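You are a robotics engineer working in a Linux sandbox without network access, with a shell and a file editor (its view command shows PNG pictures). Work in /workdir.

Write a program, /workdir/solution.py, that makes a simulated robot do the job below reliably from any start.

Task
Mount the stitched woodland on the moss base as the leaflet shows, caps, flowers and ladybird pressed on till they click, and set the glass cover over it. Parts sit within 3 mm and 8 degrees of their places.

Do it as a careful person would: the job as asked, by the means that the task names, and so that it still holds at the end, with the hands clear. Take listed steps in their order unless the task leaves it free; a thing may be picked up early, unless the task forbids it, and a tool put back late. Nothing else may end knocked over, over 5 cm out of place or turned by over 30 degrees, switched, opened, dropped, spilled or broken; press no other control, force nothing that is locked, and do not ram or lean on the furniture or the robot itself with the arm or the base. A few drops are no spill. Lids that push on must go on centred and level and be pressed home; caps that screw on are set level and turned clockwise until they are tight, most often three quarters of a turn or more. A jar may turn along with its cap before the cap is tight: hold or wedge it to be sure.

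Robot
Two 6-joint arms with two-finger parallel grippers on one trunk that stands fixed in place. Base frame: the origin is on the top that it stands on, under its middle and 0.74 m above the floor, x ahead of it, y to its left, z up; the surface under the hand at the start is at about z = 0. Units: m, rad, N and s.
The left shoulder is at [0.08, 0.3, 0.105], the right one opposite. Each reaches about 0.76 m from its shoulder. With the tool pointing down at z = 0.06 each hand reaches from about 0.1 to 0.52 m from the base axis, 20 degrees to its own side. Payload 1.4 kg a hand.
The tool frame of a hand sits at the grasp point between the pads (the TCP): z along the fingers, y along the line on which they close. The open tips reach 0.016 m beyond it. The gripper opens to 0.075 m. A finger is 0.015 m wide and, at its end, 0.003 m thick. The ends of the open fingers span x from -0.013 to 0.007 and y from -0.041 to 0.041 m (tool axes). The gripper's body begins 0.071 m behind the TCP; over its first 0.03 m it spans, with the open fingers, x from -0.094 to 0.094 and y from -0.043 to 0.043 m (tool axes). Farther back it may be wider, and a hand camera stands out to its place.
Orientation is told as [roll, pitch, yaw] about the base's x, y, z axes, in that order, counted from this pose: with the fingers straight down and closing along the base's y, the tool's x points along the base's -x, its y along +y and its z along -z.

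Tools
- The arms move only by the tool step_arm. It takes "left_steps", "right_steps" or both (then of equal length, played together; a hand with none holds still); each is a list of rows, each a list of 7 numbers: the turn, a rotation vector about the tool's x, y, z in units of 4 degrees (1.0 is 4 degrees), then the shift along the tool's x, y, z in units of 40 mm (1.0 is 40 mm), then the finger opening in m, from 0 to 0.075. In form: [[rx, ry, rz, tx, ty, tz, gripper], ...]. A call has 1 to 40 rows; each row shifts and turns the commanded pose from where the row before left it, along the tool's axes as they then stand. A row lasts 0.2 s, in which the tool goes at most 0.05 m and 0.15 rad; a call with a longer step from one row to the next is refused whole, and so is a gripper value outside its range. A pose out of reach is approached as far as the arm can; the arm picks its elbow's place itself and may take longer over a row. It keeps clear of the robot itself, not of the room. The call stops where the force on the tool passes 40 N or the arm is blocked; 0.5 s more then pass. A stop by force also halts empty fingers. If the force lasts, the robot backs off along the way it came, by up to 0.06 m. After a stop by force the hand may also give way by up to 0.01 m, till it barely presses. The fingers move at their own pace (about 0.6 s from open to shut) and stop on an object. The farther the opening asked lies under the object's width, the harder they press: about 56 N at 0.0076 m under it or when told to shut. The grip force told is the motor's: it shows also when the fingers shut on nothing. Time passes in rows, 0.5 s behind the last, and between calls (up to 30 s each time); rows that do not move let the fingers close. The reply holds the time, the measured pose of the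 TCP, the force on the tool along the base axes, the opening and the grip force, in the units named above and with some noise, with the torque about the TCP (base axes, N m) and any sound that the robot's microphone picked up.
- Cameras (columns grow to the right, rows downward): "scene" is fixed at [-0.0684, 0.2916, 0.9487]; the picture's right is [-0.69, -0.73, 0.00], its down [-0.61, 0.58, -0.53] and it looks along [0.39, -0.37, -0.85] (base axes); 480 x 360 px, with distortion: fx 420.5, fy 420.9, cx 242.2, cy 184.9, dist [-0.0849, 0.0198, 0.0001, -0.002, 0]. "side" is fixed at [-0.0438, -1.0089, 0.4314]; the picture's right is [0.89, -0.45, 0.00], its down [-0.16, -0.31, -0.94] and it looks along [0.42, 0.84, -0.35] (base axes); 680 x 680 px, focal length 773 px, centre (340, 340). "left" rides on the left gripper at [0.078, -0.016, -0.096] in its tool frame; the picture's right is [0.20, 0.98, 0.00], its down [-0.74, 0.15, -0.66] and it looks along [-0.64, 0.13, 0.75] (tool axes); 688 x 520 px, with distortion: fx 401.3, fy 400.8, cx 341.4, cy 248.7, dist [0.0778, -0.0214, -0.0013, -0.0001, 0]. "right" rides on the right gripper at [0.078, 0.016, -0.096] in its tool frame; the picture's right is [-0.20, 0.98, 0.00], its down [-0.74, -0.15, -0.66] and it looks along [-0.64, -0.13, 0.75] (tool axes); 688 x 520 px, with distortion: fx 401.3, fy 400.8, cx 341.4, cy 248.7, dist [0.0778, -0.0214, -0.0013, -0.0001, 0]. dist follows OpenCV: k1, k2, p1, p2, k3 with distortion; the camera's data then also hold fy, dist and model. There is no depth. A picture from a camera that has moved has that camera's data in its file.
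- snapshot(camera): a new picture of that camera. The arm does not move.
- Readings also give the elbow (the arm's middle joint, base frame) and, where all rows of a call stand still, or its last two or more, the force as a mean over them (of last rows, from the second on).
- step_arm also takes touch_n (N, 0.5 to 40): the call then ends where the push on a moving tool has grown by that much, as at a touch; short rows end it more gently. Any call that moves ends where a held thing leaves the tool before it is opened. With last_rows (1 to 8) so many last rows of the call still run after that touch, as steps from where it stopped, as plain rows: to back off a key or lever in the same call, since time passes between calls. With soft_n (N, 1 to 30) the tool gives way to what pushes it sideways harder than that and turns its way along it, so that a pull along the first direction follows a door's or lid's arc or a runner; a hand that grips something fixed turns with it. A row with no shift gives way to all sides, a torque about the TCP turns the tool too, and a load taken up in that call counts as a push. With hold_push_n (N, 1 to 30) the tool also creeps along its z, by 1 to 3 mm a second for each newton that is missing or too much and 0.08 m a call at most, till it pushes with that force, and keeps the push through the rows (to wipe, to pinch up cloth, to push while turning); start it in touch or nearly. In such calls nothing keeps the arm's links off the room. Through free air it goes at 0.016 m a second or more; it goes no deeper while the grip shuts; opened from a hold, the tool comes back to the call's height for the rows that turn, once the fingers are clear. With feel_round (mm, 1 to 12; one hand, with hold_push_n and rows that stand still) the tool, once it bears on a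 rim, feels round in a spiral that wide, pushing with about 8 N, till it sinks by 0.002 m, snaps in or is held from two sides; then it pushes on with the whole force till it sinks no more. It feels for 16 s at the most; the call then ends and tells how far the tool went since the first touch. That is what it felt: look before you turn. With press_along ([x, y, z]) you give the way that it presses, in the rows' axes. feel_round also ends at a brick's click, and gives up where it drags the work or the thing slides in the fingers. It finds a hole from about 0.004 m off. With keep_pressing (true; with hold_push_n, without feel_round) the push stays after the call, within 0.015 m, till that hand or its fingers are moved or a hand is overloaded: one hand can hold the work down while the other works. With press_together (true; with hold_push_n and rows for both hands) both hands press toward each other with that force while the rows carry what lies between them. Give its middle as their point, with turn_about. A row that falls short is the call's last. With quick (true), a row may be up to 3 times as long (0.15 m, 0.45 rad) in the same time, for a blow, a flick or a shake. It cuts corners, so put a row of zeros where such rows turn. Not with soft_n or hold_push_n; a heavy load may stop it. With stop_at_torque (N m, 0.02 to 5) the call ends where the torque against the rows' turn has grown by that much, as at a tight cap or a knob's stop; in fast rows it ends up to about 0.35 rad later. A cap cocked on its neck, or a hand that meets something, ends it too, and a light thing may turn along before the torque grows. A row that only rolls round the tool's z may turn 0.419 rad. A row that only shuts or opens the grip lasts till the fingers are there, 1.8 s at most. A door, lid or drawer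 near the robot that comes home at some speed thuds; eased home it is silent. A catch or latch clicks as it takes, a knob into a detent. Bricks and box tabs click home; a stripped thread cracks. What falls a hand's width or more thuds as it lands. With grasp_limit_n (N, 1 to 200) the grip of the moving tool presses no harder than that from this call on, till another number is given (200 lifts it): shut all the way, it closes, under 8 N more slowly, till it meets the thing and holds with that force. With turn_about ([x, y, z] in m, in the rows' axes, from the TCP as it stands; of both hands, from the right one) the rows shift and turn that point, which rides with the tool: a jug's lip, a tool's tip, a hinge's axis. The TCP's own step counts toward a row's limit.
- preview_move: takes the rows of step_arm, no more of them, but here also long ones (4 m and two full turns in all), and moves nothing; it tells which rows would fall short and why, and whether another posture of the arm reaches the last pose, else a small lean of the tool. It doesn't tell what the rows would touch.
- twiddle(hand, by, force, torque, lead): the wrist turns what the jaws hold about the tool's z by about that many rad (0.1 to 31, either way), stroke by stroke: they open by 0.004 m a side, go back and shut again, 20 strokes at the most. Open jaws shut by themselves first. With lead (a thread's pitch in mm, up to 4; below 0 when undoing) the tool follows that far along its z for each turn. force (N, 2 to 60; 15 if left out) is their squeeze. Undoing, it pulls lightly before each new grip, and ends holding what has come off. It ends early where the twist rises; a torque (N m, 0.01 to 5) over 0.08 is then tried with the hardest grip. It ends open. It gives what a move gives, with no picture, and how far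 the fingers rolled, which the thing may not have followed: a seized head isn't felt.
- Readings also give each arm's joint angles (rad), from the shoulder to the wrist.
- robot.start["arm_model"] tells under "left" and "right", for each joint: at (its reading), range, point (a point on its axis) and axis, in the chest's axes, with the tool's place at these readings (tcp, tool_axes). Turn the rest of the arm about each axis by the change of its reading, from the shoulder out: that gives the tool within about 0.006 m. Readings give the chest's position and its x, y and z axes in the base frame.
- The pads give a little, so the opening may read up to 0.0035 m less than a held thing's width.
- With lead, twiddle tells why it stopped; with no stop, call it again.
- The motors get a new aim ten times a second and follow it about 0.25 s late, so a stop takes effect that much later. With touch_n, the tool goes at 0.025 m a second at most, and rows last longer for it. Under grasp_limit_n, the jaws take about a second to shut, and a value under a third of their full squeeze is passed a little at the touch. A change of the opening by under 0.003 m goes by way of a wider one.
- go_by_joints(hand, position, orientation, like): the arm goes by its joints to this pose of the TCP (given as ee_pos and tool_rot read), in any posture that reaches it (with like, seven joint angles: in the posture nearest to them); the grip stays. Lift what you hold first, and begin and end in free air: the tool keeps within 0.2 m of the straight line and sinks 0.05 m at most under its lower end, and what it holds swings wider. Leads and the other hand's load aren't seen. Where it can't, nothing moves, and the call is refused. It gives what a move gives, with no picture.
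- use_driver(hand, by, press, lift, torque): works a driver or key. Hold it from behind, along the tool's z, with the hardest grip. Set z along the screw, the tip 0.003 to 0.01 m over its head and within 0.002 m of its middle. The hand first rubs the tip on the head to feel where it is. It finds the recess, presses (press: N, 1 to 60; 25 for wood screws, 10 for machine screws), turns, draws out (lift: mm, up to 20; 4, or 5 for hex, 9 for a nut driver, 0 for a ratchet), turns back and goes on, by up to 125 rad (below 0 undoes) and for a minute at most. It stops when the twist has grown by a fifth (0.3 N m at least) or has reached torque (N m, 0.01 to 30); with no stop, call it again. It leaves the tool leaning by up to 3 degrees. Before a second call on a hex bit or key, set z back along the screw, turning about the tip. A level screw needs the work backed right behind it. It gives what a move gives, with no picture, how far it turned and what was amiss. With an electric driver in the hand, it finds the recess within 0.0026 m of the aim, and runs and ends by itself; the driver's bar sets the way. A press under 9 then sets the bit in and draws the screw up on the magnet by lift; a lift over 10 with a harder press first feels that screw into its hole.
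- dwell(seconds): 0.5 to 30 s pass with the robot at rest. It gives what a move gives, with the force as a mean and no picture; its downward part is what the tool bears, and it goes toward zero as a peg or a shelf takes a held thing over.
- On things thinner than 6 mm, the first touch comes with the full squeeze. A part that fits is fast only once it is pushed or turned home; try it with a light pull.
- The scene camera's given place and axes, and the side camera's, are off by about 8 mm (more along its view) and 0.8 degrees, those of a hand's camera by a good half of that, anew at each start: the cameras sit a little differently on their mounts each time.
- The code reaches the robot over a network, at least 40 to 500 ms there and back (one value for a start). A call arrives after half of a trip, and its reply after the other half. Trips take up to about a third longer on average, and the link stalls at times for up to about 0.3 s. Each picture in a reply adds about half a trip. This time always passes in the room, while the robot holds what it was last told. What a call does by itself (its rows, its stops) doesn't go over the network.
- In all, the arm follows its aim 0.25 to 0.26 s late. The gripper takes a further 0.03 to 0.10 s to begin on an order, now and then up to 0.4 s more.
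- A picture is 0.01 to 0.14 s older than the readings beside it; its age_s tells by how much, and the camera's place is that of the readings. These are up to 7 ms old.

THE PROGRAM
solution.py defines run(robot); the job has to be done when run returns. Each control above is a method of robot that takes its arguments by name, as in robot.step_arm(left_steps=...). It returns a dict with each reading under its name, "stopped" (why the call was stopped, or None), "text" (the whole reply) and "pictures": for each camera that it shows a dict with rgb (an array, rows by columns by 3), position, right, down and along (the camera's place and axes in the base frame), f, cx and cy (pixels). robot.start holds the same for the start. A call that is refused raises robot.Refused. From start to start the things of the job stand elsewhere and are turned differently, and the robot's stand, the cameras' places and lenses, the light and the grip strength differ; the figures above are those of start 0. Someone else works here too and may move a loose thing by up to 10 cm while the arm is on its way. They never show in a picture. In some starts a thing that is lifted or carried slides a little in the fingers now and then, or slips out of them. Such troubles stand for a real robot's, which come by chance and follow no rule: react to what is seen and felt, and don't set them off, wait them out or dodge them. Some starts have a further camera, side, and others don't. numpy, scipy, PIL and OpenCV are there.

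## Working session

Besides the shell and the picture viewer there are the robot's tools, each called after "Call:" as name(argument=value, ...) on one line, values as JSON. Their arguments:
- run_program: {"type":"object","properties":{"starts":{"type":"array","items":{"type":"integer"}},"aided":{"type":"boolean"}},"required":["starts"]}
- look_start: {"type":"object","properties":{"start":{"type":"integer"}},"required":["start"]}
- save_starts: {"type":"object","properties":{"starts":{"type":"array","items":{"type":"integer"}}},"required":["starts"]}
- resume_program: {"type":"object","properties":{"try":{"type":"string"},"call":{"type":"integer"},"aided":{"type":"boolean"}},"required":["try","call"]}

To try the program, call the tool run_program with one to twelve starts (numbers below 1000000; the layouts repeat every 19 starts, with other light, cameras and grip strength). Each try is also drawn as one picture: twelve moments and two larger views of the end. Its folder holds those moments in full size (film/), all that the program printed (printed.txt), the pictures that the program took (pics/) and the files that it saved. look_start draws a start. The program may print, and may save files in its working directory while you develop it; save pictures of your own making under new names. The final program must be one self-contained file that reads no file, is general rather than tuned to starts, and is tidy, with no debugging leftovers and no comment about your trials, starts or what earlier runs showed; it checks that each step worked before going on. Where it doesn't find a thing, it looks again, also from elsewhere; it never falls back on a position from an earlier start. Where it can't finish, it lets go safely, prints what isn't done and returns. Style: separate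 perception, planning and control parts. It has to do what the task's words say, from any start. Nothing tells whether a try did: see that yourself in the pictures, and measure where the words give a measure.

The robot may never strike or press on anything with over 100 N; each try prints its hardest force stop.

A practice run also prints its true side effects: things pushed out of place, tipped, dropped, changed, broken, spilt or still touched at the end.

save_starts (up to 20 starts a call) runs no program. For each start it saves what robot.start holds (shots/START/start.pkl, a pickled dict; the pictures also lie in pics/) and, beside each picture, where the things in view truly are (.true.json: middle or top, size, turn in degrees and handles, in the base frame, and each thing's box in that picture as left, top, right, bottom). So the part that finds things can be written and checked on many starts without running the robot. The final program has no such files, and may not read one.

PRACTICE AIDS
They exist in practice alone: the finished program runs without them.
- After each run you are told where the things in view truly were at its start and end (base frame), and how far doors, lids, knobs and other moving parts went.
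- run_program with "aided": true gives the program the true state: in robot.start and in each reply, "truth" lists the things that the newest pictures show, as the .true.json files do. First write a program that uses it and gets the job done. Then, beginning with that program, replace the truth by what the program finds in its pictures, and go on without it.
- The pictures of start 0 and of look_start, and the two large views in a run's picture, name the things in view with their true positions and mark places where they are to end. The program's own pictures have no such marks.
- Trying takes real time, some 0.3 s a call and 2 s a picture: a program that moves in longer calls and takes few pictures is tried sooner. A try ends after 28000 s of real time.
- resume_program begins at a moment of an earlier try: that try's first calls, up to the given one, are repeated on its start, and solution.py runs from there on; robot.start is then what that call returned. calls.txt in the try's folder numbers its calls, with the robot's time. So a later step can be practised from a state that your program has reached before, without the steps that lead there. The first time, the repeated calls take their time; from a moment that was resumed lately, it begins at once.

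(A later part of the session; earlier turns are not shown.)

```bash
cd /workdir && ls && wc src/*.py && cat src/00_head.py src/10_geometry.py src/20_arm_model.py src/30_kit.py src/35_scene.py
```

```text
CC.pkl
FREE.pkl
PP.pkl
S.npy
__pycache__
build.py
cache
cal1.pkl
cal1.py
cal2.py
cal3.py
cal4.py
cal5.py
cal6.py
calm.py
cc.py
cl.py
close.py
dev0.py
devrun.py
dry.py
expA.py
fake.py
fr.py
frozen1
frozen2
frozen3
frozen4
frozen5
jumps.py
kin.py
lib0.py
mont.py
mv.py
nn
ov.py
pics
pk.py
pk2.py
plot.py
rl.py
runs
sb.py
shots
sol.py
solution.py
src
src_r16
start0
sub.py
surv.py
sv.py
sv2.py
t1.py
t10.py
t11.py
t12.py
t13.py
t2.py
t3.py
t4.py
t5.py
t6.py
t7.py
t8.py
t9.py
t_aim.py
t_aim2.py
t_aim3.py
t_aim4.py
t_aim5.py
t_aim6.py
t_aim7.py
t_aim8.py
t_b.py
t_bm.py
t_cal.py
t_cf.py
t_cs.py
t_ctr.py
t_cv.py
t_find.py
t_free.py
t_fz.py
t_g.py
t_g2.py
t_grips.py
t_h.py
t_hit.py
t_ho.py
t_hold.py
t_inf.py
t_l0.py
t_l1.py
t_lb.py
t_map.py
t_meet.py
t_mm.py
t_moss.py
t_mv.py
t_mv2.py
t_own.py
t_pa.py
t_ph.py
t_push.py
t_q.py
t_route.py
t_sb.py
t_seg.py
t_sk.py
t_slide.py
t_terms.py
t_tip.py
t_w.py
t_z.py
tl.sh
tmp
topmap.py
traces.py
truth.py
ts.py
tt.py
tv.sh
v
vis0.py
vw.py
wrapper.py
    21     96    709 src/00_head.py
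   121    435   3360 src/10_geometry.py
   193   1308   9104 src/20_arm_model.py
   261   1293  10760 src/30_kit.py
   167    858   7360 src/35_scene.py
    78    392   3632 src/38_segmenter.py
   130    709   5974 src/40_views.py
   213   1157  10319 src/45_calibration.py
   272   1816  14308 src/50_parts.py
   171   1054   8265 src/52_surroundings.py
   201   1115   9682 src/60_paths.py
   390   2546  20591 src/62_grips.py
   260   1484  12913 src/70_arm.py
   208   1049   9710 src/75_watching.py
   334   1723  16142 src/80_skills.py
   146    600   6466 src/90_job.py
  1445   1458 145651 src/99_weights.py
  4611  19093 294946 total
"""Mounts the stitched woodland on its moss base and sets the glass cover over it.

The file is in six parts: geometry, models of the robot and the kit, perception, planning,
control, and the job itself.  Lengths are in metres, angles in radians, poses are 4x4 matrices.
"""
import base64
import io
import itertools
import zlib
from contextlib import suppress
from dataclasses import dataclass, replace
from functools import cached_property, lru_cache

import cv2
import numpy as np
from numpy.lib.stride_tricks import sliding_window_view
from scipy.ndimage import distance_transform_edt
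from scipy.sparse.csgraph import dijkstra
from scipy.spatial import ConvexHull
from scipy.spatial.distance import cdist

# =============================================================================================
# Geometry
# =============================================================================================

MM = 1e-3
DEG = np.pi / 180
X, Y, Z = np.eye(3)
norm = np.linalg.norm


def unit(v):
    return v / np.maximum(norm(v, axis=-1, keepdims=True), 1e-12)


def wrap(angle):
    return (angle + np.pi) % (2 * np.pi) - np.pi


def shift(v):
    """Pure translation(s)."""
    v = np.asarray(v, float)
    pose = np.tile(np.eye(4), v.shape[:-1] + (1, 1))
    pose[..., :3, 3] = v
    return pose


def _axis_turn(i, j, angle):
    angle = np.asarray(angle, float)
    pose = np.tile(np.eye(4), angle.shape + (1, 1))
    pose[..., i, i] = pose[..., j, j] = np.cos(angle)
    pose[..., j, i] = np.sin(angle)
    pose[..., i, j] = -pose[..., j, i]
    return pose


def turn_x(angle):
    return _axis_turn(1, 2, angle)


def turn_y(angle):
    return _axis_turn(2, 0, angle)


def turn_z(angle):
    return _axis_turn(0, 1, angle)


def turn(vector):
    """Pure rotation from a rotation vector."""
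    pose = np.eye(4)
    pose[:3, :3] = cv2.Rodrigues(np.array(vector, float))[0]
    return pose


def turn_vector(pose):
    return cv2.Rodrigues(np.ascontiguousarray(pose[:3, :3]))[0].ravel()


def turn_onto(a, b):
    """The shortest rotation that takes direction a to direction b."""
    axis = np.cross(a, b)
    angle = np.arctan2(norm(axis), a @ b)
    if norm(axis) < 1e-9:
        axis = np.cross(a, X if abs(a[0]) < 0.9 else Y)
    return turn(unit(axis) * angle)


def angle_between(a, b):
    return np.arccos(np.clip(np.sum(unit(a) * unit(b), -1), -1, 1))


def inverse(pose):
    out = np.zeros_like(pose)
    out[..., :3, :3] = np.swapaxes(pose[..., :3, :3], -1, -2)
    out[..., :3, 3:] = -out[..., :3, :3] @ pose[..., :3, 3:]
    out[..., 3, 3] = 1
    return out


def apply(pose, points):
    """Transforms a point or an (n, 3) array of points by a pose or a batch of poses."""
    points = np.asarray(points)
    if points.ndim == 1:
        return pose[..., :3, :3] @ points + pose[..., :3, 3]
    return points @ np.swapaxes(pose[..., :3, :3], -1, -2) + pose[..., None, :3, 3]


def about(point, rotation):
    """A rotation whose axis passes through the point."""
    return shift(point) @ rotation @ shift(-np.asarray(point, float))


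def heading(pose):
    return np.arctan2(pose[..., 1, 0], pose[..., 0, 0])


def least_squares(residuals, start, rounds=8, step=1e-4):
    """Damped Gauss-Newton with numeric derivatives, for unknowns scaled to about one."""
    x = np.array(start, float)
    r = residuals(x)
    for _ in range(rounds):
        slope = np.stack([(residuals(x + d) - r) / step for d in np.eye(len(x)) * step], 1)
        move = -np.linalg.solve(slope.T @ slope + 1e-9 * np.eye(len(x)), slope.T @ r)
        for share in (1.0, 0.3, 0.1):
            trial = residuals(x + share * move)
            if trial @ trial < r @ r:
                break
        else:
            break
        gain = r @ r - trial @ trial
        x, r = x + share * move, trial
        if gain < 1e-3:
            break
    return x


def soften(residual, scale):
    """Reshapes residuals so that their squares follow a Cauchy loss, which discounts outliers."""
    return np.sign(residual) * scale * np.sqrt(np.log1p((residual / scale) ** 2))


# =============================================================================================
# Models: the arms
# =============================================================================================

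SIDES = {"left": 1, "right": -1}
UPPER_ARM, FOREARM, WRIST_LINK = 0.264, np.array([0.245, 0.0, 0.060]), 0.074
SHOULDER_OFFSET = 0.02
WRIST_TO_TOOL = turn_y(np.pi / 2) @ shift([0.044, 0.0, 0.1664])
TOOL_DOWN = turn_y(np.pi)
FULL_OPENING = 0.075
PADS = 0.010 * Z                     # where the fingers hold a part, in the tool's frame

# Joints, alike for both arms: swivel, shoulder, elbow, wrist pitch, wrist yaw, roll.
JOINT_LOW = np.array([-2.58, -1.535, 0.035, -1.535, -1.535, -2.059])
JOINT_HIGH = np.array([2.58, 2.059, 3.054, 1.535, 1.535, 2.059])

PARKED, ASIDE = np.array([[0.8, -0.3, 1.35, 1.3, 0, 0], [1.5, 0, 1.2, 1.3, 0, 0]])   # left arm

CAMERA_MOUNT = {1: shift([0.0783, -0.01625, -0.09625]) @ turn([-0.5993, -0.4881, 1.3047]),
                -1: shift([0.0783, 0.01625, -0.09625]) @ turn([-0.5150, -0.6328, 1.6903])}


def swivel_point(side):
    return np.array([0.06, 0.3 * side, 0.105])


def mirrored(side, q):
    """A posture of the left arm, as the arm of the given side takes it."""
    return q * [side, 1, 1, 1, side, side]


def link_frames(side, q):
    """Frames of upper arm, forearm, wrist link and tool for joint angles q (may be a batch)."""
    q = np.moveaxis(np.asarray(q, float), -1, 0)
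    upper = shift(swivel_point(side)) @ turn_z(q[0]) @ shift(X * SHOULDER_OFFSET) @ turn_y(q[1])
    fore = upper @ shift(Z * UPPER_ARM) @ turn_y(q[2] - np.pi / 2)
    wrist = fore @ shift(FOREARM) @ turn_y(q[3])
    tool = wrist @ shift(X * WRIST_LINK) @ turn_z(q[4]) @ turn_x(q[5]) @ WRIST_TO_TOOL
    return upper, fore, wrist, tool


def forward(side, q):
    return link_frames(side, q)[3]


def backward(side, tool):
    """Elbow-up joint angles for tool pose(s); NaN where the arm is too short."""
    flange = tool @ inverse(WRIST_TO_TOOL)
    w = flange[..., :3, 3] - swivel_point(side)
    swivel = np.arctan2(w[..., 1], w[..., 0])
    local = turn_z(-swivel) @ flange
    yaw = np.arcsin(np.clip(local[..., 1, 0], -1, 1))
    pitch = np.arctan2(-local[..., 2, 0], local[..., 0, 0])
    rest = turn_z(-yaw) @ turn_y(-pitch) @ local
    roll = np.arctan2(rest[..., 2, 1], rest[..., 1, 1])
    out = np.hypot(w[..., 0], w[..., 1]) - SHOULDER_OFFSET - WRIST_LINK * np.cos(pitch)
    up = w[..., 2] + WRIST_LINK * np.sin(pitch)
    fore = norm(FOREARM)
    cosine = (out ** 2 + up ** 2 - UPPER_ARM ** 2 - fore ** 2) / (2 * UPPER_ARM * fore)
    bend = np.arccos(np.where(abs(cosine) < 1, cosine, np.nan))
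    shoulder = np.arctan2(out, up) - np.arctan2(fore * np.sin(bend),
                                                UPPER_ARM + fore * np.cos(bend))
    elbow = bend + np.arctan2(FOREARM[2], FOREARM[0])
    return np.stack([swivel, shoulder, elbow, pitch - shoulder - elbow + np.pi / 2, yaw, roll], -1)


def gravity_torques(q):
    """Torque of the arm's own weight about each joint, in N m."""
    upper, fore, wrist, tool = link_frames(1, q)
    centre = apply(wrist, X * WRIST_LINK)
    weights = [(13.7, apply(upper, Z * UPPER_ARM / 2)), (9.8, apply(fore, FOREARM / 2)),
               (4.6, apply(wrist, [0.0555, 0, 0.05])), (10.8, apply(tool, [-0.0376, 0, -0.1187]))]
    hinges = [(frame[..., :3, 3], frame[..., :3, 1]) for frame in (upper, fore, wrist)]
    hinges.append((centre, wrist[..., :3, 2]))
    torques = np.zeros(np.shape(q))
    for j, (point, axis) in enumerate(hinges):
        moment = sum(weight * (place - point) for weight, place in weights[j:])
        torques[..., j + 1] = axis[..., 1] * moment[..., 0] - axis[..., 0] * moment[..., 1]
    return torques


class Kinematics:
    """Where a hand and its camera truly are, given the motors' angles.

    The errors are joint offsets, sag under gravity, a shift and lean of the whole arm, and the
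    camera's seat on its mount.  They are given in units of their expected spread.
    """

    USUAL = MM * np.r_[[0] * 6,  1.1, 2, 6, 13,  0, 0, -4,  0, -17.5,  0, 0, -1,  0, 0, 0]
    SPREAD = MM * np.r_[15, 10, 40, 35, 30, 45,  0.6, 4, 5, 5,  3, 3, 2,  3, 4,  4, 3, 4,  4, 4, 4]

    def __init__(self, side, errors=None):
        self.side = side
        self.errors = np.zeros(len(self.SPREAD)) if errors is None else errors
        e = self.USUAL + self.errors * self.SPREAD
        self.offsets = e[:6]
        self.sag = np.r_[0, e[6:10], 0]
        self.stand = shift(e[10:13]) @ about(swivel_point(side), turn([e[13], e[14], 0]))
        self.mount = shift(e[15:18]) @ CAMERA_MOUNT[side] @ turn(e[18:21])

    def frames(self, q, torques=None):
        torques = gravity_torques(q) if torques is None else torques
        angles = q + self.offsets + self.sag * torques
        return [self.stand @ frame for frame in link_frames(self.side, angles)]

    def tool(self, q, torques=None):
        return self.frames(q, torques)[3]

    def motors(self, tool):
        """Motor angles that bring the tool to the pose(s); NaN where it is out of reach."""
        angles = backward(self.side, inverse(self.stand) @ tool) - self.offsets
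        q = angles - self.sag * gravity_torques(angles)
        return angles - self.sag * gravity_torques(q)

    def jacobian(self, q, point):
        """How a point given in the tool's frame moves with each joint."""
        places = apply(self.tool(q + np.eye(7, 6) * 1e-5), point)
        return (places[:6] - places[6]).T / 1e-5


def joint_room(q):
    """How far the joints are from their ends and from singular postures; negative if beyond."""
    wrist = apply(link_frames(1, q)[2], X * WRIST_LINK) - swivel_point(1)
    outward = wrist[..., 0] * np.cos(q[..., 0]) + wrist[..., 1] * np.sin(q[..., 0])
    room = np.minimum(q - JOINT_LOW, JOINT_HIGH - q).min(-1)
    return np.nan_to_num(np.minimum(room, np.minimum(q[..., 2] - 0.5, 4 * outward - 0.2)), nan=-1.0)


# The robot's bulk, as balls (x, y, z, radius).  A finger's y counts from its gripping face.
FINGER_BALLS = MM * np.array([
    [5, 1.6, 14.5, 1.7], [-2, 1.6, 14.5, 1.7], [4, 2.5, 7, 2.7], [-2, 2.5, 7, 2.7],
    [-8, 2.5, 7, 2.7], [3, 3.5, -2, 3.7], [-6, 3.5, -2, 3.7], [-15, 3.5, -2, 3.7],
    [2, 4.5, -13, 5], [-11, 4.5, -13, 5], [-24, 4.5, -13, 5], [0, 7, -26, 7.5], [-16, 7, -26, 7.5],
    [-33, 7, -26, 7.5], [-3, 11, -42, 11], [-24, 11, -42, 11], [-46, 11, -42, 11],
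    [-4, 15, -60, 15], [-32, 15, -60, 15], [-60, 15, -54, 15], [-86, 15, -60, 15]])
PALM_BALLS = MM * np.array(
    [[x, y, -78, 18] for x in (-8, -44, -82) for y in (-33, -11, 11, 33)]
    + [[-44, 0, z, 35] for z in (-105, -135, -166, -195)]
    + [[x, 0, -119, 13] for x in (0, 20, 40, 60)])
LINK_BALLS = (np.array([[0, 0, z, 0.05] for z in np.linspace(0.12, UPPER_ARM, 4)]),
              np.array([[x, 0, FOREARM[2], 0.046] for x in np.linspace(0.03, FOREARM[0], 6)]),
              np.array([[0.03, 0, 0.035, 0.04], [0.065, 0, 0.075, 0.048], [0.07, 0, 0.1, 0.04]]))


def finger_corners(opening):
    return np.array([[x, side * (opening / 2 + y), 16 * MM]
                     for x in (-3.5 * MM, 6.5 * MM) for y in (0, 3 * MM) for side in (1, -1)])


def hand_balls(side, opening):
    finger = FINGER_BALLS + [0, opening / 2, 0, 0]
    camera = [0.086, -0.016 * side, -0.107, 0.024]
    return np.vstack([finger, finger * [1, -1, 1, 1], PALM_BALLS, camera])


def placed(pose, balls):
    """Balls moved by a pose or by a batch of poses."""
    centres = apply(pose, balls[:, :3])
    return np.concatenate([centres, np.broadcast_to(balls[:, 3:], centres.shape[:-1] + (1,))], -1)


def ball_gaps(balls, others):
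    """For each of the balls, its gap to the nearest of the others."""
    squares = (np.sum(balls[..., :3] ** 2, -1)[..., None] + np.sum(others[:, :3] ** 2, -1)
               - 2 * balls[..., :3] @ others[:, :3].T)
    return (np.sqrt(np.maximum(squares, 0)) - others[:, 3]).min(-1) - balls[..., 3]


def prism_distance(outside, above):
    """Distance to an upright solid, from how far points are outside its outline and over it."""
    return np.where((outside > 0) & (above > 0), np.hypot(outside, above),
                    np.maximum(outside, above))


def stand_distance(points):
    """How far points are from the zone round its own stand that the robot keeps out of."""
    x, y, z = np.moveaxis(points, -1, 0)
    feet = prism_distance(np.hypot(x - 0.06, abs(y) - 0.3) - 0.05, z - 0.10)
    mast = np.hypot(x + 0.32 * np.maximum(z - 0.06, 0), y) - np.where(z < 0.08, 0.045, 0.035)
    plates = prism_distance(prism_distance(abs(x - 0.06) - 0.042, abs(abs(y) - 0.3) - 0.106),
                            z - 0.026)
    return np.minimum(feet, np.minimum(plates, mast) - 0.01)


def self_gap(side, q):
    """The gap between a hand and its own upper arm."""
    upper, _, _, tool = link_frames(side, q)
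    balls = hand_balls(side, FULL_OPENING / 2)
    x, y, z = np.moveaxis(apply(inverse(upper) @ tool, balls[:, :3]), -1, 0)
    distance = np.sqrt(x ** 2 + y ** 2 + (z - np.clip(z, 0, UPPER_ARM)) ** 2)
    return (distance - 0.05 - balls[:, 3]).min(-1)


# =============================================================================================
# Models: the kit
# =============================================================================================
< truncated lines 486-568 >
...r the true outline strays from the modelled one."""
        return MM * {"fern": 3, "knob": 3, "flower": 2, "snail": 2}.get(self.kind, 1.3)

    @property
    def weight(self):
        """In N, as far as the arms feel it."""
        return 4.2 if self.kind == "cover" else 0.0

    @cached_property
    def without_foot(self):
        """What shows of the shape when its peg is in a socket or its rim is round the moss."""
        if self.kind == "cover":
            return Shape("knob", self.pieces[1:])
        return Shape(self.kind, self.pieces[self.has_peg:])

    @cached_property
    def rests(self):
        """The ways in which the shape can rest on level ground, the upright one first."""
        tilts = {"fern": [0, 93], "snail": [0, 90, -90], "acorn": [0, 92], "stalk": [0, 93],
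                 "stem": [0, 90], "cover": [0], "flower": [0, 66, 170]}.get(self.kind, [0, 90, 180])
        turns = turn_x(np.array(tilts) * DEG)
        return shift(-Z * apply(turns, self.corners)[..., 2:].min(1)) @ turns

    def spins(self, loose=False):
        """The turns about its own axis that leave the shape as it is.

        With loose, also those that closing fingers undo.
        """
        if self.is_round:
            return turn_z(np.arange(24) * np.pi / 12)
        slack = np.array([0, -7, 7, -14, 14] if loose else [0]) * DEG
        return turn_z(np.r_[slack, slack + np.pi] if self.kind == "fern" else slack)

    def nearest_alike(self, seat, pose):
        """Of the poses in which the shape looks as it does at the seat, the nearest to the pose."""
        if self.is_round:
            upright = turn_onto(pose[:3, 2], seat[:3, 2]) @ pose
            return seat @ turn_z(heading(inverse(seat) @ upright))
        return max(seat @ self.spins(), key=lambda alike: alike[:3, 0] @ pose[:3, 0])

    @cached_property
    def hulls(self):
        return [ConvexHull(corners) for _, corners in self.pieces]

    @cached_property
    def skin(self):
        """Points all over the surface."""
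        faces = np.vstack([hull.points[hull.simplices] for hull in self.hulls])
        return np.linspace(faces, np.roll(faces, 1, 1), 12).reshape(-1, 3)

    def gaps(self, balls):
        """How far at least each ball, given in the shape's frame, is from the shape."""
        return np.min([(balls[:, :3] @ hull.equations[:, :3].T + hull.equations[:, 3]).max(1)
                       for hull in self.hulls], 0) - balls[:, 3]

    @cached_property
    def balls(self):
        """A few balls that together fill the shape and stand out from it only a little."""
        balls = []
        for (_, corners), hull in zip(self.pieces, self.hulls):
            pitch = max(1.5 * MM, (hull.volume / 900) ** (1 / 3))
            axes = [np.linspace(low, high, 2 * int((high - low) / pitch / 2) + 3)
                    for low, high in zip(corners.min(0), corners.max(0))]
            points = np.vstack([np.stack(np.meshgrid(*axes), -1).reshape(-1, 3), corners])
            depth = -(points @ hull.equations[:, :3].T + hull.equations[:, 3]).max(1)
            points, radii = points[depth > -1e-6], depth[depth > -1e-6] + 0.6 * pitch
            covers = cdist(points, points) < radii[:, None] + 0.6 * pitch
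            while covers.size:
                best = covers.sum(1).argmax()
                balls.append([*points[best], radii[best]])
                covers = covers[:, ~covers[best]]
        return np.array(balls)


ROUND_PEG = lathe("wood", (3, 0), (4, 1), (4, 12))
FLAT_PEG = block("wood", (6.2, 1.8, 0), (7, 2.5, 0.8), (7, 2.5, 12))


def stud(height):
    return lathe("wood", (3, height - 7), (3, height - 1), (2.1, height))


def stalk_shape(height):
    return Shape("stalk", [ROUND_PEG, lathe("stalk", (8.3, 12), (8.5, 14), (8.2, 17), (6.7, 25)),
                           lathe("stalk", (6.7, 25), (6.5, height - 7)), stud(height)])


def stem_shape(height):
    return Shape("stem", [ROUND_PEG, lathe("stem", (7, 12), (7, 15), (4.9, 18)),
                          lathe("stem", (4.9, 18), (4.9, height - 11)),
                          lathe("stem", (4.9, height - 11), (6.6, height - 8.7), (6.6, height - 7)),
                          stud(height)])


def fern_shape(frond, height):
    return Shape("fern", [
        FLAT_PEG,
        block("collar", (8.2, 4.2, 12), (10, 4.4, 13.7), (8.4, 6, 13.7), (10, 4.4, 22.6),
              (8.4, 6, 22.6), (8.2, 4.2, 24.3)),
        block(frond, (2.5, 2, 24.3), (12, 0.5, 28.5), (8, 2.5, 31), (15, 0.5, 35),
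              (2.5, 2.3, height - 6), (1, 1, height))])


def acorn_shape():
    return Shape("acorn", [ROUND_PEG, lathe("husk", (6.2, 12), (9.7, 17), (9.7, 24)),
                           lathe("nut", (8.4, 24), (8.4, 32), (6.3, 38.8), (1.2, 42))])


def snail_shape():
    return Shape("snail", [
        FLAT_PEG,
        slab("snail", (-20, 0.5, 14), (-14, 2, 12), (-13, 4.5, 14.7), (-10, 2, 18), (0, 4, 12),
             (0, 7, 15.3), (4, 3, 19), (14, 3, 12), (14, 5.6, 15.3), (15, 2.5, 18), (20, 1.5, 15.3)),
        slab("shell", (-11.7, 3.5, 26), (-10.8, 3.5, 30), (-8, 3.5, 33.7), (-3.5, 3.3, 35.8),
             (2, 3.3, 34.8), (5.8, 3.3, 31.3), (7.3, 3.3, 27.5), (-1, 3.3, 20), (-4.5, 3.5, 19),
             (-8.5, 3.5, 19.8), (-11, 3.5, 22.3), (-7, 6.7, 23), (-7, 6.7, 29), (0, 6.7, 31),
             (3, 6.7, 27))])


def cap_shape(colour, radius, height, *more):
    return Shape("cap", [dome(colour, radius, 8, height), *more])


def flower_shape(colour):
    return Shape("flower", [lathe("calyx", (8.7, 0), (12, 10.5)),
                            lathe(colour, (12, 10.5), (14.3, 12.5), (11, 14.5), (3.5, 17))])


def ladybird_shape():
    return Shape("ladybird", [lathe("ladybird", (9, 0), (9, 7.5), (7.6, 10.3), (4.5, 12.6),
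                                    (0, 13.3))])


def cover_shape():
    return Shape("cover", [dome("other", 95, 90, 148),
                           lathe("knob", (9, 156), (13.5, 160), (13.5, 177), (8, 181))])


@dataclass(eq=False)
class Part:
    name: str
    shape: Shape
    seat: object = None              # a socket's index, or the name of the part it is pressed on
    pose: np.ndarray = None
    mounted: bool = False
    clicked: bool = False
    mishaps: tuple = ()              # the poses of both tools at each time that it gave trouble

    @property
    def failures(self):
        return len(self.mishaps)

    @property
    def middle(self):
        return apply(self.pose, self.shape.middle)


def make_kit():
    """The parts in the order of the leaflet."""
    return [Part("inner acorn", acorn_shape(), 3), Part("outer acorn", acorn_shape(), 6),
            Part("snail", snail_shape(), 9),
            Part("short stalk", stalk_shape(45), 4), Part("medium stalk", stalk_shape(65), 0),
            Part("tall stalk", stalk_shape(87), 2),
            Part("tall fern", fern_shape("dark frond", 99), 7),
            Part("short fern", fern_shape("light frond", 81), 8),
            Part("short stem", stem_shape(53), 1), Part("tall stem", stem_shape(79), 5),
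            Part("yellow cap", cap_shape("yellow", 17, 17.5), "short stalk"),
            Part("white flower", flower_shape("white"), "short stem"),
            Part("brown cap", cap_shape("brown", 21, 20), "medium stalk"),
            Part("blue flower", flower_shape("blue"), "tall stem"),
            Part("red cap", cap_shape("red", 26, 23, lathe("brass", (2.2, 23), (2.2, 26.2), (1.4, 27))),
                 "tall stalk"),
            Part("ladybird", ladybird_shape(), "red cap"),
            Part("cover", cover_shape())]


# =============================================================================================
# Models: the scene as it is believed to be
# =============================================================================================

# The raster on which things that are not of the kit are mapped.
CLUTTER_CORNER, CLUTTER_PITCH, CLUTTER_CELLS = np.array([-0.2, -1.1, 0.0]), 0.01, (115, 220, 45)


@dataclass(eq=False)
class Hand:
    """The state of one arm."""
    name: str
    kinematics: Kinematics
    q: np.ndarray = None
    opening: float = FULL_OPENING
    load: Part = None
    hold: np.ndarray = None          # the load's pose in the tool's frame
    grip: object = None              # the Grip in which it took the load
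    certainty: float = 0.0           # how well the pictures agreed with the hold
    balance: np.ndarray = None       # the colour gains of its camera

    @property
    def side(self):
        return SIDES[self.name]

    @property
    def tool(self):
        return self.kinematics.tool(self.q)

    @property
    def bears_weight(self):
        return self.load is not None and self.load.shape.weight > 0

    def balls(self, q):
        """The bulk of hand, load and arm at the joint angles q (may be a batch)."""
        *links, tool = self.kinematics.frames(q)
        balls = [placed(tool, hand_balls(self.side, self.opening))]
        if self.load is not None:
            balls.append(placed(tool @ self.hold, self.load.shape.balls))
        return np.concatenate(balls + list(map(placed, links, LINK_BALLS)), -2)

    def own_gap(self, q, balls):
        """The gap to its own upper arm and to the stand, which the robot itself watches over."""
        return np.minimum(self_gap(self.side, q),
                          (stand_distance(balls[..., :3]) - balls[..., 3]).min(-1))


class Scene:
    def __init__(self):
        self.hands = {name: Hand(name, Kinematics(side)) for name, side in SIDES.items()}
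        self.parts = make_kit()
        self.base = None
        self.holder = None
        self.clutter = None
        self.sought = list(self.parts)

    def other(self, hand):
        return self.hands["left" if hand.name == "right" else "right"]

    def part(self, name):
        return next(part for part in self.parts if part.name == name)

    def bearer(self, part):
        """The part onto which this one is pressed, if any."""
        return self.part(part.seat) if isinstance(part.seat, str) else None

    def seat(self, part):
        """The pose in which the part is to end."""
        bearer = self.bearer(part)
        if bearer:
            return bearer.pose @ shift(Z * bearer.shape.pieces[-1][1][:, 2].min())
        if part.seat is None:
            return self.base @ shift(Z * (PLINTH_HEIGHT - BASE_HEIGHT))
        return self.base @ shift(SOCKETS[part.seat] - Z * PEG_LENGTH)

    def has_seat(self, part):
        """Whether what the part goes on is ready for it."""
        return self.bearer(part) is None or self.bearer(part).mounted

    def is_seated(self, part):
        if part.pose is None or not self.has_seat(part):
            return False
        if part.shape.snaps_on:
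            return part.clicked and norm((part.pose - self.seat(part))[:3, 3]) < 7 * MM
        seat = part.shape.nearest_alike(self.seat(part), part.pose)
        play = 2.5 * MM * (part.shape.kind == "cover")     # between its rim and the moss
        x, y, z = apply(part.pose - seat, part.shape.middle)
        return (norm([x, y, max(z, -z / 4)]) < 3 * MM + play
                and norm(turn_vector(inverse(seat) @ part.pose)) < 8 * DEG)

    def is_engaged(self, part):
        """Whether the part is at least some way in its socket, on its stud or over the woodland."""
        if not self.has_seat(part):
            return False
        pose = inverse(self.seat(part)) @ part.pose
        if part.shape.kind == "cover":
            return norm(pose[:2, 3]) < 0.04 and pose[2, 3] < 0.12
        return (norm(pose[:2, 3]) < 9 * MM and pose[2, 2] > 0.94
                and -0.016 < pose[2, 3] < 0.75 * part.shape.entry)

    def move_base(self, pose):
        """Moves the base with all that is mounted on it."""
        for part in self.parts:
            if part.mounted:
                part.pose = pose @ inverse(self.base) @ part.pose
        self.base = pose

    def exposed(self, shape, pose):
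        """What shows of a shape at the pose: its foot may be sunk in the base or the holder."""
        return shape.without_foot if self.ground_distance(apply(pose, 5 * MM * Z)) < 0 else shape

    def loads(self):
        return [hand.load for hand in self.hands.values()]

    def resting(self):
        """The parts whose place is known and that no hand holds."""
        return [part for part in self.parts if part.pose is not None and part not in self.loads()]

    def is_taken(self, part, pose):
        """Whether the part at the pose would lie deep in another whose place is known."""
        balls = placed(pose, part.shape.balls)
        return any(ball_gaps(balls, placed(other.pose, other.shape.balls)).min()
                   < (-0.03 if "cover" in (part.name, other.name) else -8 * MM)
                   for other in self.resting()
                   if other is not self.bearer(part) and not (other.mounted and part.seat is None))

    def set_clutter(self, heights):
        levels = np.arange(CLUTTER_CELLS[2]) * CLUTTER_PITCH
        free = levels >= heights[..., None]
        self.clutter = ((distance_transform_edt(free) - 0.5) * CLUTTER_PITCH).astype(np.float32)

    def outside_holder(self, points):
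        local = abs(apply(inverse(self.holder), points)[..., :2]) - HOLDER_SIZE / 2
        return prism_distance(local[..., 0], local[..., 1])

    def table_room(self, points):
        """How far points on the table are from the base and the holder."""
        room = norm(points[..., :2] - self.base[:2, 3], axis=-1) - BASE_RADIUS
        return room if self.holder is None else np.minimum(room, self.outside_holder(points))

    def ground_distance(self, points):
        """How far points are from the table, the base and the holder."""
        gap = z = points[..., 2]
        if self.base is not None:
            radius = norm(points[..., :2] - self.base[:2, 3], axis=-1)
            gap = np.minimum(gap, prism_distance(radius - MOSS_RADIUS, z - BASE_HEIGHT))
            gap = np.minimum(gap, prism_distance(radius - BASE_RADIUS, z - PLINTH_HEIGHT))
        if self.holder is not None:
            gap = np.minimum(gap, prism_distance(self.outside_holder(points), z - HOLDER_HEIGHT))
        return gap

    def stranger_distance(self, points):
        """How far points are from the clutter and from where sought parts may be."""
        gap = self.clutter_distance(points)
        unseen = [part.shape.height for part in self.sought if part.pose is None]
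        if unseen:
            x, y, z = np.moveaxis(points, -1, 0)
            off_feet = np.hypot(x - 0.06, abs(y) - 0.3)
            gap = np.minimum(gap, z - np.minimum(max(unseen) + 0.01, off_feet + 0.03))
        return gap

    def clutter_distance(self, points):
        cells = np.rint((points - CLUTTER_CORNER) / CLUTTER_PITCH).astype(int)
        index = np.ravel_multi_index(np.moveaxis(cells, -1, 0), CLUTTER_CELLS, mode="clip")
        return self.clutter.ravel()[index]
```

```bash
cd /workdir && cat src/40_views.py src/45_calibration.py
```

```text
# =============================================================================================
# Perception: pictures
# =============================================================================================

def look_alikes():
    """A table that tells, for each material, which labels pass for it."""
    table = np.eye(len(MATERIALS), dtype=bool)
    for material, label in (("collar", "stem"), ("collar", "dark frond"), ("dark frond", "stem"),
                            ("light frond", "stem"), ("stem", "collar"), ("snail", "stalk")):
        table[MATERIAL[material], MATERIAL[label]] = True
    return table


LOOK_ALIKES = look_alikes()


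class View:
    """A picture of a hand's camera, with the motors' angles and the camera's estimated pose."""

    def __init__(self, hand, picture, opening, balance=None):
        self.hand, self.opening, self.rgb, self.balance = hand, opening, picture["rgb"], balance
        self.doubt = 0.7             # how far off the pose may be, in pixels
        self.size = np.array(self.rgb.shape[1::-1])
        self.focal = np.array([picture["f"], picture.get("fy", picture["f"])])
        self.centre = np.array([picture["cx"], picture["cy"]])
        self.distortion = np.array(picture.get("dist", np.zeros(5)), float)
        u, _, vt = np.linalg.svd(np.array([picture[k] for k in ("right", "down", "along")]).T)
        self.pose = shift(picture["position"])
        self.pose[:3, :3] = u @ vt
        self.q = backward(SIDES[hand], self.pose @ inverse(CAMERA_MOUNT[SIDES[hand]]))

    @property
    def eye(self):
        return self.pose[:3, 3]

    def project(self, points, pose=None):
        """Pixels at which world points appear."""
        pose = self.pose if pose is None else pose
        local = (points - pose[:3, 3]) @ pose[:3, :3]
        flat = np.where(local[..., 2:] > MM, local[..., :2] / np.maximum(local[..., 2:], MM), 9.0)
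        k1, k2, p1, p2 = self.distortion[:4]
        r2 = np.minimum(np.sum(flat ** 2, -1, keepdims=True), 2.0)
        tangential = np.array([p2, p1])
        gain = 1 + r2 * (k1 + k2 * r2) + 2 * (flat @ tangential)[..., None]
        return (flat * gain + r2 * tangential) * self.focal + self.centre

    def bearings(self, pixels):
        """Unit directions, in the camera's own axes, of the rays through (n, 2) pixels."""
        flat = ((np.reshape(pixels, (-1, 1, 2)) - self.centre) / self.focal).astype(float)
        if not len(flat):
            return np.zeros((0, 3))
        flat = cv2.undistortPoints(flat, np.eye(3), self.distortion)[:, 0]
        return unit(np.c_[flat, np.ones(len(flat))])

    def rays(self, pixels):
        return self.bearings(pixels) @ self.pose[:3, :3].T

    def on_level(self, pixels, height):
        """Where the rays through the pixels meet a level plane."""
        rays = self.rays(pixels)
        return self.eye + rays * (height - self.eye[2]) / np.minimum(rays[:, 2:], -1e-3)

    def contains(self, pixels, border=2):
        inside = (pixels > border) & (pixels < self.size - 1 - border)
        return inside[..., 0] & inside[..., 1]

    @cached_property
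    def segments(self):
        return segment(np.minimum(self.rgb * self.balance, 255))

    def shed(self):
        """Keeps only the materials of the picture, which take far less memory."""
        self.segments, self.rgb = self.segments, None
        return self

    @property
    def labels(self):
        return self.segments[0][0]

    def material_at(self, pixels):
        """The likeliest material at the pixels; beyond the picture, as if the robot hid it."""
        cells = np.clip(pixels + 0.5, 0, self.size - 1).astype(int) // 2
        return np.where(self.contains(pixels), self.labels[cells[..., 1], cells[..., 0]], ROBOT)

    def share(self, materials, pixels):
        """How much of the picture at each pixel is of the material given for it."""
        labels, shares = (maps.reshape(2, -1) for maps in self.segments)
        fine, cell = np.modf(np.clip((pixels - 0.5) / 2, 0, self.size / 2 - 1.001))
        columns, total = self.size[0] // 2, 0
        corner = (cell[..., 1] * columns + cell[..., 0]).astype(int)
        for i, j in itertools.product((0, 1), (0, 1)):
            at = corner + i + j * columns
            weight = abs(1 - i - fine[..., 0]) * abs(1 - j - fine[..., 1])
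            total = total + weight * (shares[:, at] * LOOK_ALIKES[materials, labels[:, at]]).sum(0)
        return total / 255

    @cached_property
    def blobs(self):
        """For each material of the parts, the middles of its patches, in pixels."""
        found = {}
        for material in range(ROBOT + 1, len(MATERIALS)):
            mask = (self.labels == material).astype(np.uint8)
            _, _, stats, middles = cv2.connectedComponentsWithStats(mask)
            found[material] = 2 * middles[1:][stats[1:, cv2.CC_STAT_AREA] >= 10] + 0.5
        return found


def sample(image, pixels):
    """The image's values at a 2-D array of fractional pixels."""
    return cv2.remap(image, pixels.astype(np.float32), None, cv2.INTER_LINEAR,
                     borderMode=cv2.BORDER_REPLICATE)


def square_grid(half, pitch):
    """Points of a square raster in the plane z = 0."""
    ticks = np.arange(-round(half / pitch), round(half / pitch) + 1) * pitch
    return np.stack(np.broadcast_arrays(ticks[None], ticks[:, None], 0.0), -1)


def best_match(image, template):
    """Correlation and sub-pixel offset from the image's middle of the template's best match."""
    scores = cv2.matchTemplate(image, template, cv2.TM_CCOEFF_NORMED)
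    _, best, _, (i, j) = cv2.minMaxLoc(scores)
    if not (0 < i < scores.shape[1] - 1 and 0 < j < scores.shape[0] - 1):
        return -1.0, np.zeros(2)
    before, after = scores[[j, j - 1], [i - 1, i]], scores[[j, j + 1], [i + 1, i]]
    fine = 0.5 * (before - after) / np.minimum(before - 2 * best + after, -1e-9)
    return best, np.array([i, j]) + fine - (np.array(scores.shape[::-1]) - 1) / 2


# =============================================================================================
# Perception: landmarks, and the calibration of the arms from them
# =============================================================================================

FINGER_TIP = np.array([5.0, 1.7, 13.5]) * MM


def finger_tips(opening):
    """Where the two finger tips that the camera sees are, in the tool's frame."""
    return (FINGER_TIP + Y * opening / 2) * np.array([[1, 1, 1], [1, -1, 1]])


def find_finger_tips(view):
    """Pixels of the tips of the dark fingers, which point up in the picture."""
    grey = view.rgb.mean(-1).astype(np.float32)
    tips = view.project(finger_tips(view.opening), CAMERA_MOUNT[SIDES[view.hand]])
    for tip in tips:
        for size, darkness in ((120, 0.3), (30, 0.5)):
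            patch = cv2.resize(cv2.getRectSubPix(grey, (size, size), tuple(tip)), None,
                               fx=4, fy=4, interpolation=cv2.INTER_CUBIC)
            dark, light = np.percentile(patch, 3), np.median(patch[:2 * size])
            mask = patch <= dark + darkness * (light - dark)
            _, labels, stats, _ = cv2.connectedComponentsWithStats(mask.astype(np.uint8))
            rows, columns = np.nonzero(labels == 1 + np.argmax(stats[1:, cv2.CC_STAT_AREA]))
            tip += (np.array([columns[:1600].mean(), rows[:1600].mean()]) + 0.5) / 4 - size / 2
    return tips


def nudged(pose, change):
    """The pose after a small shift (mm) and turn (degrees) along its own axes."""
    step = turn(change[3:] * DEG)
    step[:3, 3] = change[:3] * MM
    return pose @ step


def resect(view, points, pixels, doubt):
    """The camera pose near the view's own from which the points appear at the pixels."""
    def residuals(change):
        miss = view.project(points, nudged(view.pose, change)) - pixels
        return np.r_[soften(miss.ravel() / 0.2, doubt), change / doubt * [1, 1, 1, 4, 4, 4]]

    return nudged(view.pose, least_squares(residuals, np.zeros(6), rounds=20))


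@lru_cache
def rim_template(slot):
    """The light rim of a round socket or of a slot, as seen from above."""
    x, y, _ = np.moveaxis(square_grid(12, 0.25), -1, 0)
    away = np.hypot(x, y) - 5.5
    if slot:
        away = np.minimum(np.hypot(np.maximum(abs(x) - 8.3, 0), abs(y) - 4.4),
                          np.hypot(x + 8.3, np.maximum(abs(y) - 4.4, 0)))
    return np.exp(-away ** 2).astype(np.float32)


def match_socket_pattern(spots):
    """Turn and shift, as complex numbers, that lay the sockets on the spots, or None."""
    spots, sockets = spots[:, 0] + 1j * spots[:, 1], SOCKETS[:, 0] + 1j * SOCKETS[:, 1]
    i, j = np.nonzero(~np.eye(len(spots), dtype=bool))
    a, b = np.triu_indices(len(sockets), 1)
    gain = (spots[i] - spots[j])[:, None] / (sockets[a] - sockets[b])
    offset = spots[i, None] - gain * sockets[a]
    likely = abs(np.log(abs(gain))) < 0.2
    if not likely.any():
        return None
    gain, offset = gain[likely], offset[likely]
    miss = abs((gain[:, None] * sockets + offset[:, None])[..., None] - spots).min(-1)
    score = np.maximum(1 - (miss / (6 * MM)) ** 2, 0).sum(-1)
    best = np.argmax(score)
    return (gain[best], offset[best]) if score[best] > 5.3 else None


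def find_sockets(view, near):
    """Finds the empty base: its rough pose, and which sockets show at which pixels; or None."""
    grid = square_grid(0.15, MM) + [near[0], near[1], BASE_HEIGHT]
    green = sample(view.rgb[..., 1], view.project(grid))
    dark = green < 0.5 * np.percentile(green[110:190, 110:190], 70)
    _, _, stats, middles = cv2.connectedComponentsWithStats(dark.astype(np.uint8), connectivity=4)
    holes = (stats[:, cv2.CC_STAT_AREA] > 30) & (stats[:, 2:4].max(1) < 22)
    match = match_socket_pattern(middles[holes][:30] * MM + grid[0, 0, :2])
    if match is None:
        return None
    gain, offset = match
    base = shift([offset.real, offset.imag, BASE_HEIGHT]) @ turn_z(np.angle(gain))
    pixels = view.project(apply(base, SOCKETS * abs(gain)))
    seen = np.ones(len(SOCKETS), bool)
    pale = view.rgb[..., 0].astype(np.float32) + view.rgb[..., 2]
    for search in (5 * MM, 3 * MM, 2 * MM):
        pose = resect(view, apply(base, SOCKETS[seen]), pixels[seen], 15.0)
        for k, socket in enumerate(SOCKETS):
            window = view.project(apply(base, socket + square_grid(12 * MM + search, MM / 4)), pose)
            patch = sample(pale, window)
            score, move = best_match(np.maximum(patch - np.median(patch), 0),
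                                     rim_template(k >= FIRST_SLOT))
            seen[k] = score > 0.7 and view.contains(window).all()
            pixels[k] = view.project(apply(base, socket + np.r_[move, 0] * MM / 4), pose)
    return (base, np.flatnonzero(seen), pixels[seen]) if seen.sum() >= 5 else None


def find_features(view):
    """Distinct spots of a picture outside the fingers: their bearings and descriptions."""
    grey = cv2.cvtColor(view.rgb, cv2.COLOR_RGB2GRAY)
    free = cv2.erode(np.uint8(view.labels != ROBOT), np.ones((9, 9))).repeat(2, 0).repeat(2, 1)
    spots, descriptions = cv2.SIFT_create(500, contrastThreshold=0.03).detectAndCompute(grey, free)
    if not spots:
        return np.zeros((0, 3)), np.zeros((0, 128), np.float32)
    return view.bearings(np.array([spot.pt for spot in spots]) - 0.25), unit(np.sqrt(descriptions))


def ray_gaps(eyes_a, rays_a, eyes_b, rays_b):
    """For pairs of rays: the angle by which they miss each other, and where they come closest."""
    across = np.cross(rays_a, rays_b)
    sine = np.maximum(norm(across, axis=-1), 1e-6)
    between = eyes_b - eyes_a
    along_a = np.sum(np.cross(between, rays_b) * across, -1) / sine ** 2
    along_b = np.sum(np.cross(between, rays_a) * across, -1) / sine ** 2
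    gap = np.sum(between * across, -1) / sine
    return gap / np.maximum(np.hypot(along_a, along_b), 0.1), eyes_a + rays_a * along_a[:, None]


def match_features(views):
    """Rows of (view a, bearing in a, view b, bearing in b) for spots that two views share."""
    features = [find_features(view) for view in views]
    rows = [np.zeros((0, 8))]
    for a, b in itertools.combinations(range(len(views)), 2):
        (bearings_a, words_a), (bearings_b, words_b) = features[a], features[b]
        if min(len(words_a), len(words_b)) < 2:
            continue
        unlike = 1 - words_a @ words_b.T
        first, second = np.partition(unlike, 1, axis=1)[:, :2].T
        in_a, in_b = bearings_a, bearings_b[unlike.argmin(1)]
        rays_a, rays_b = in_a @ views[a].pose[:3, :3].T, in_b @ views[b].pose[:3, :3].T
        gap, point = ray_gaps(views[a].eye, rays_a, views[b].eye, rays_b)
        good = np.flatnonzero((first < 0.6 * second) & (first < 0.08) & (abs(gap) < 0.025)
                              & (abs(point[:, 2] - 0.1) < 0.14)
                              & (angle_between(rays_a, rays_b) > 0.1))
        if len(good) >= 3:
            good = good[::1 + len(good) // 12]
            rows.append(np.c_[np.full(len(good), a), in_a[good], np.full(len(good), b), in_b[good]])
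    return np.concatenate(rows)


class Calibration:
    """Estimates the errors of both arms and the pose of the base from what the cameras saw."""

    def __init__(self):
        self.arms = {hand: Kinematics(side) for hand, side in SIDES.items()}
        self.base = None
        self.views, self.tips, self.sockets = [], [], []
        self.matches = np.zeros((0, 8))

    def add(self, view, near):
        """Takes in a view, and the sockets in it of the base, which is near the point."""
        self.views.append(view)
        found = find_sockets(view, near) if view.contains(view.project(near)) else None
        if found:
            self.base = found[0]
            self.sockets.append((view, *found[1:]))

    def sightings(self, hand):
        return sum(view.hand == hand for view, _, _ in self.sockets)

    def finish(self, tip_views):
        """Fits the errors to the sockets and finger tips, and then to all spots that views share."""
        self.tips = [(view, find_finger_tips(view)) for view in tip_views]
        self.solve(50)
        self.solve(1.5)
        self.matches = match_features(self.views)
        self.solve(4)
        self.solve(1.2)

    def camera_pose(self, view):
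        return self.arms[view.hand].tool(view.q) @ self.arms[view.hand].mount

    def solve(self, tolerance):
        """Refits; misses over the tolerance (pixels) count less."""
        hands = np.array([view.hand for view in self.views])
        q = np.array([view.q for view in self.views])
        torques = gravity_torques(q)
        a, b = self.matches[:, 0].astype(int), self.matches[:, 4].astype(int)
        base_before = self.base

        def unpack(x):
            arms = {hand: Kinematics(SIDES[hand], errors)
                    for hand, errors in zip(SIDES, np.split(x[3:], 2))}
            return arms, base_before @ shift([x[0] / 100, x[1] / 100, 0]) @ turn_z(x[2] / 20)

        def misses(x):
            arms, base = unpack(x)
            poses = np.zeros((len(q), 4, 4))
            for hand, arm in arms.items():
                own = hands == hand
                poses[own] = arm.tool(q[own], torques[own]) @ arm.mount
            sockets = [view.project(apply(base, SOCKETS[seen]), poses[self.views.index(view)])
                       - pixels for view, seen, pixels in self.sockets]
            tips = [view.project(finger_tips(view.opening), arms[view.hand].mount) - pixels
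                    for view, pixels in self.tips]
            gaps, _ = ray_gaps(
                poses[a, :3, 3], np.einsum("nij,nj->ni", poses[a, :3, :3], self.matches[:, 1:4]),
                poses[b, :3, 3], np.einsum("nij,nj->ni", poses[b, :3, :3], self.matches[:, 5:]))
            return np.concatenate(sockets).ravel(), np.ravel(tips), gaps * self.views[0].focal[0]

        def residuals(x):
            sockets, tips, gaps = misses(x)
            return np.r_[soften(np.r_[sockets, gaps], tolerance), 4 * soften(tips, tolerance), x]

        x = least_squares(residuals, np.r_[0, 0, 0, self.arms["left"].errors,
                                           self.arms["right"].errors], rounds=12)
        self.arms, self.base = unpack(x)
        for view in self.views:
            view.pose = self.camera_pose(view)
```

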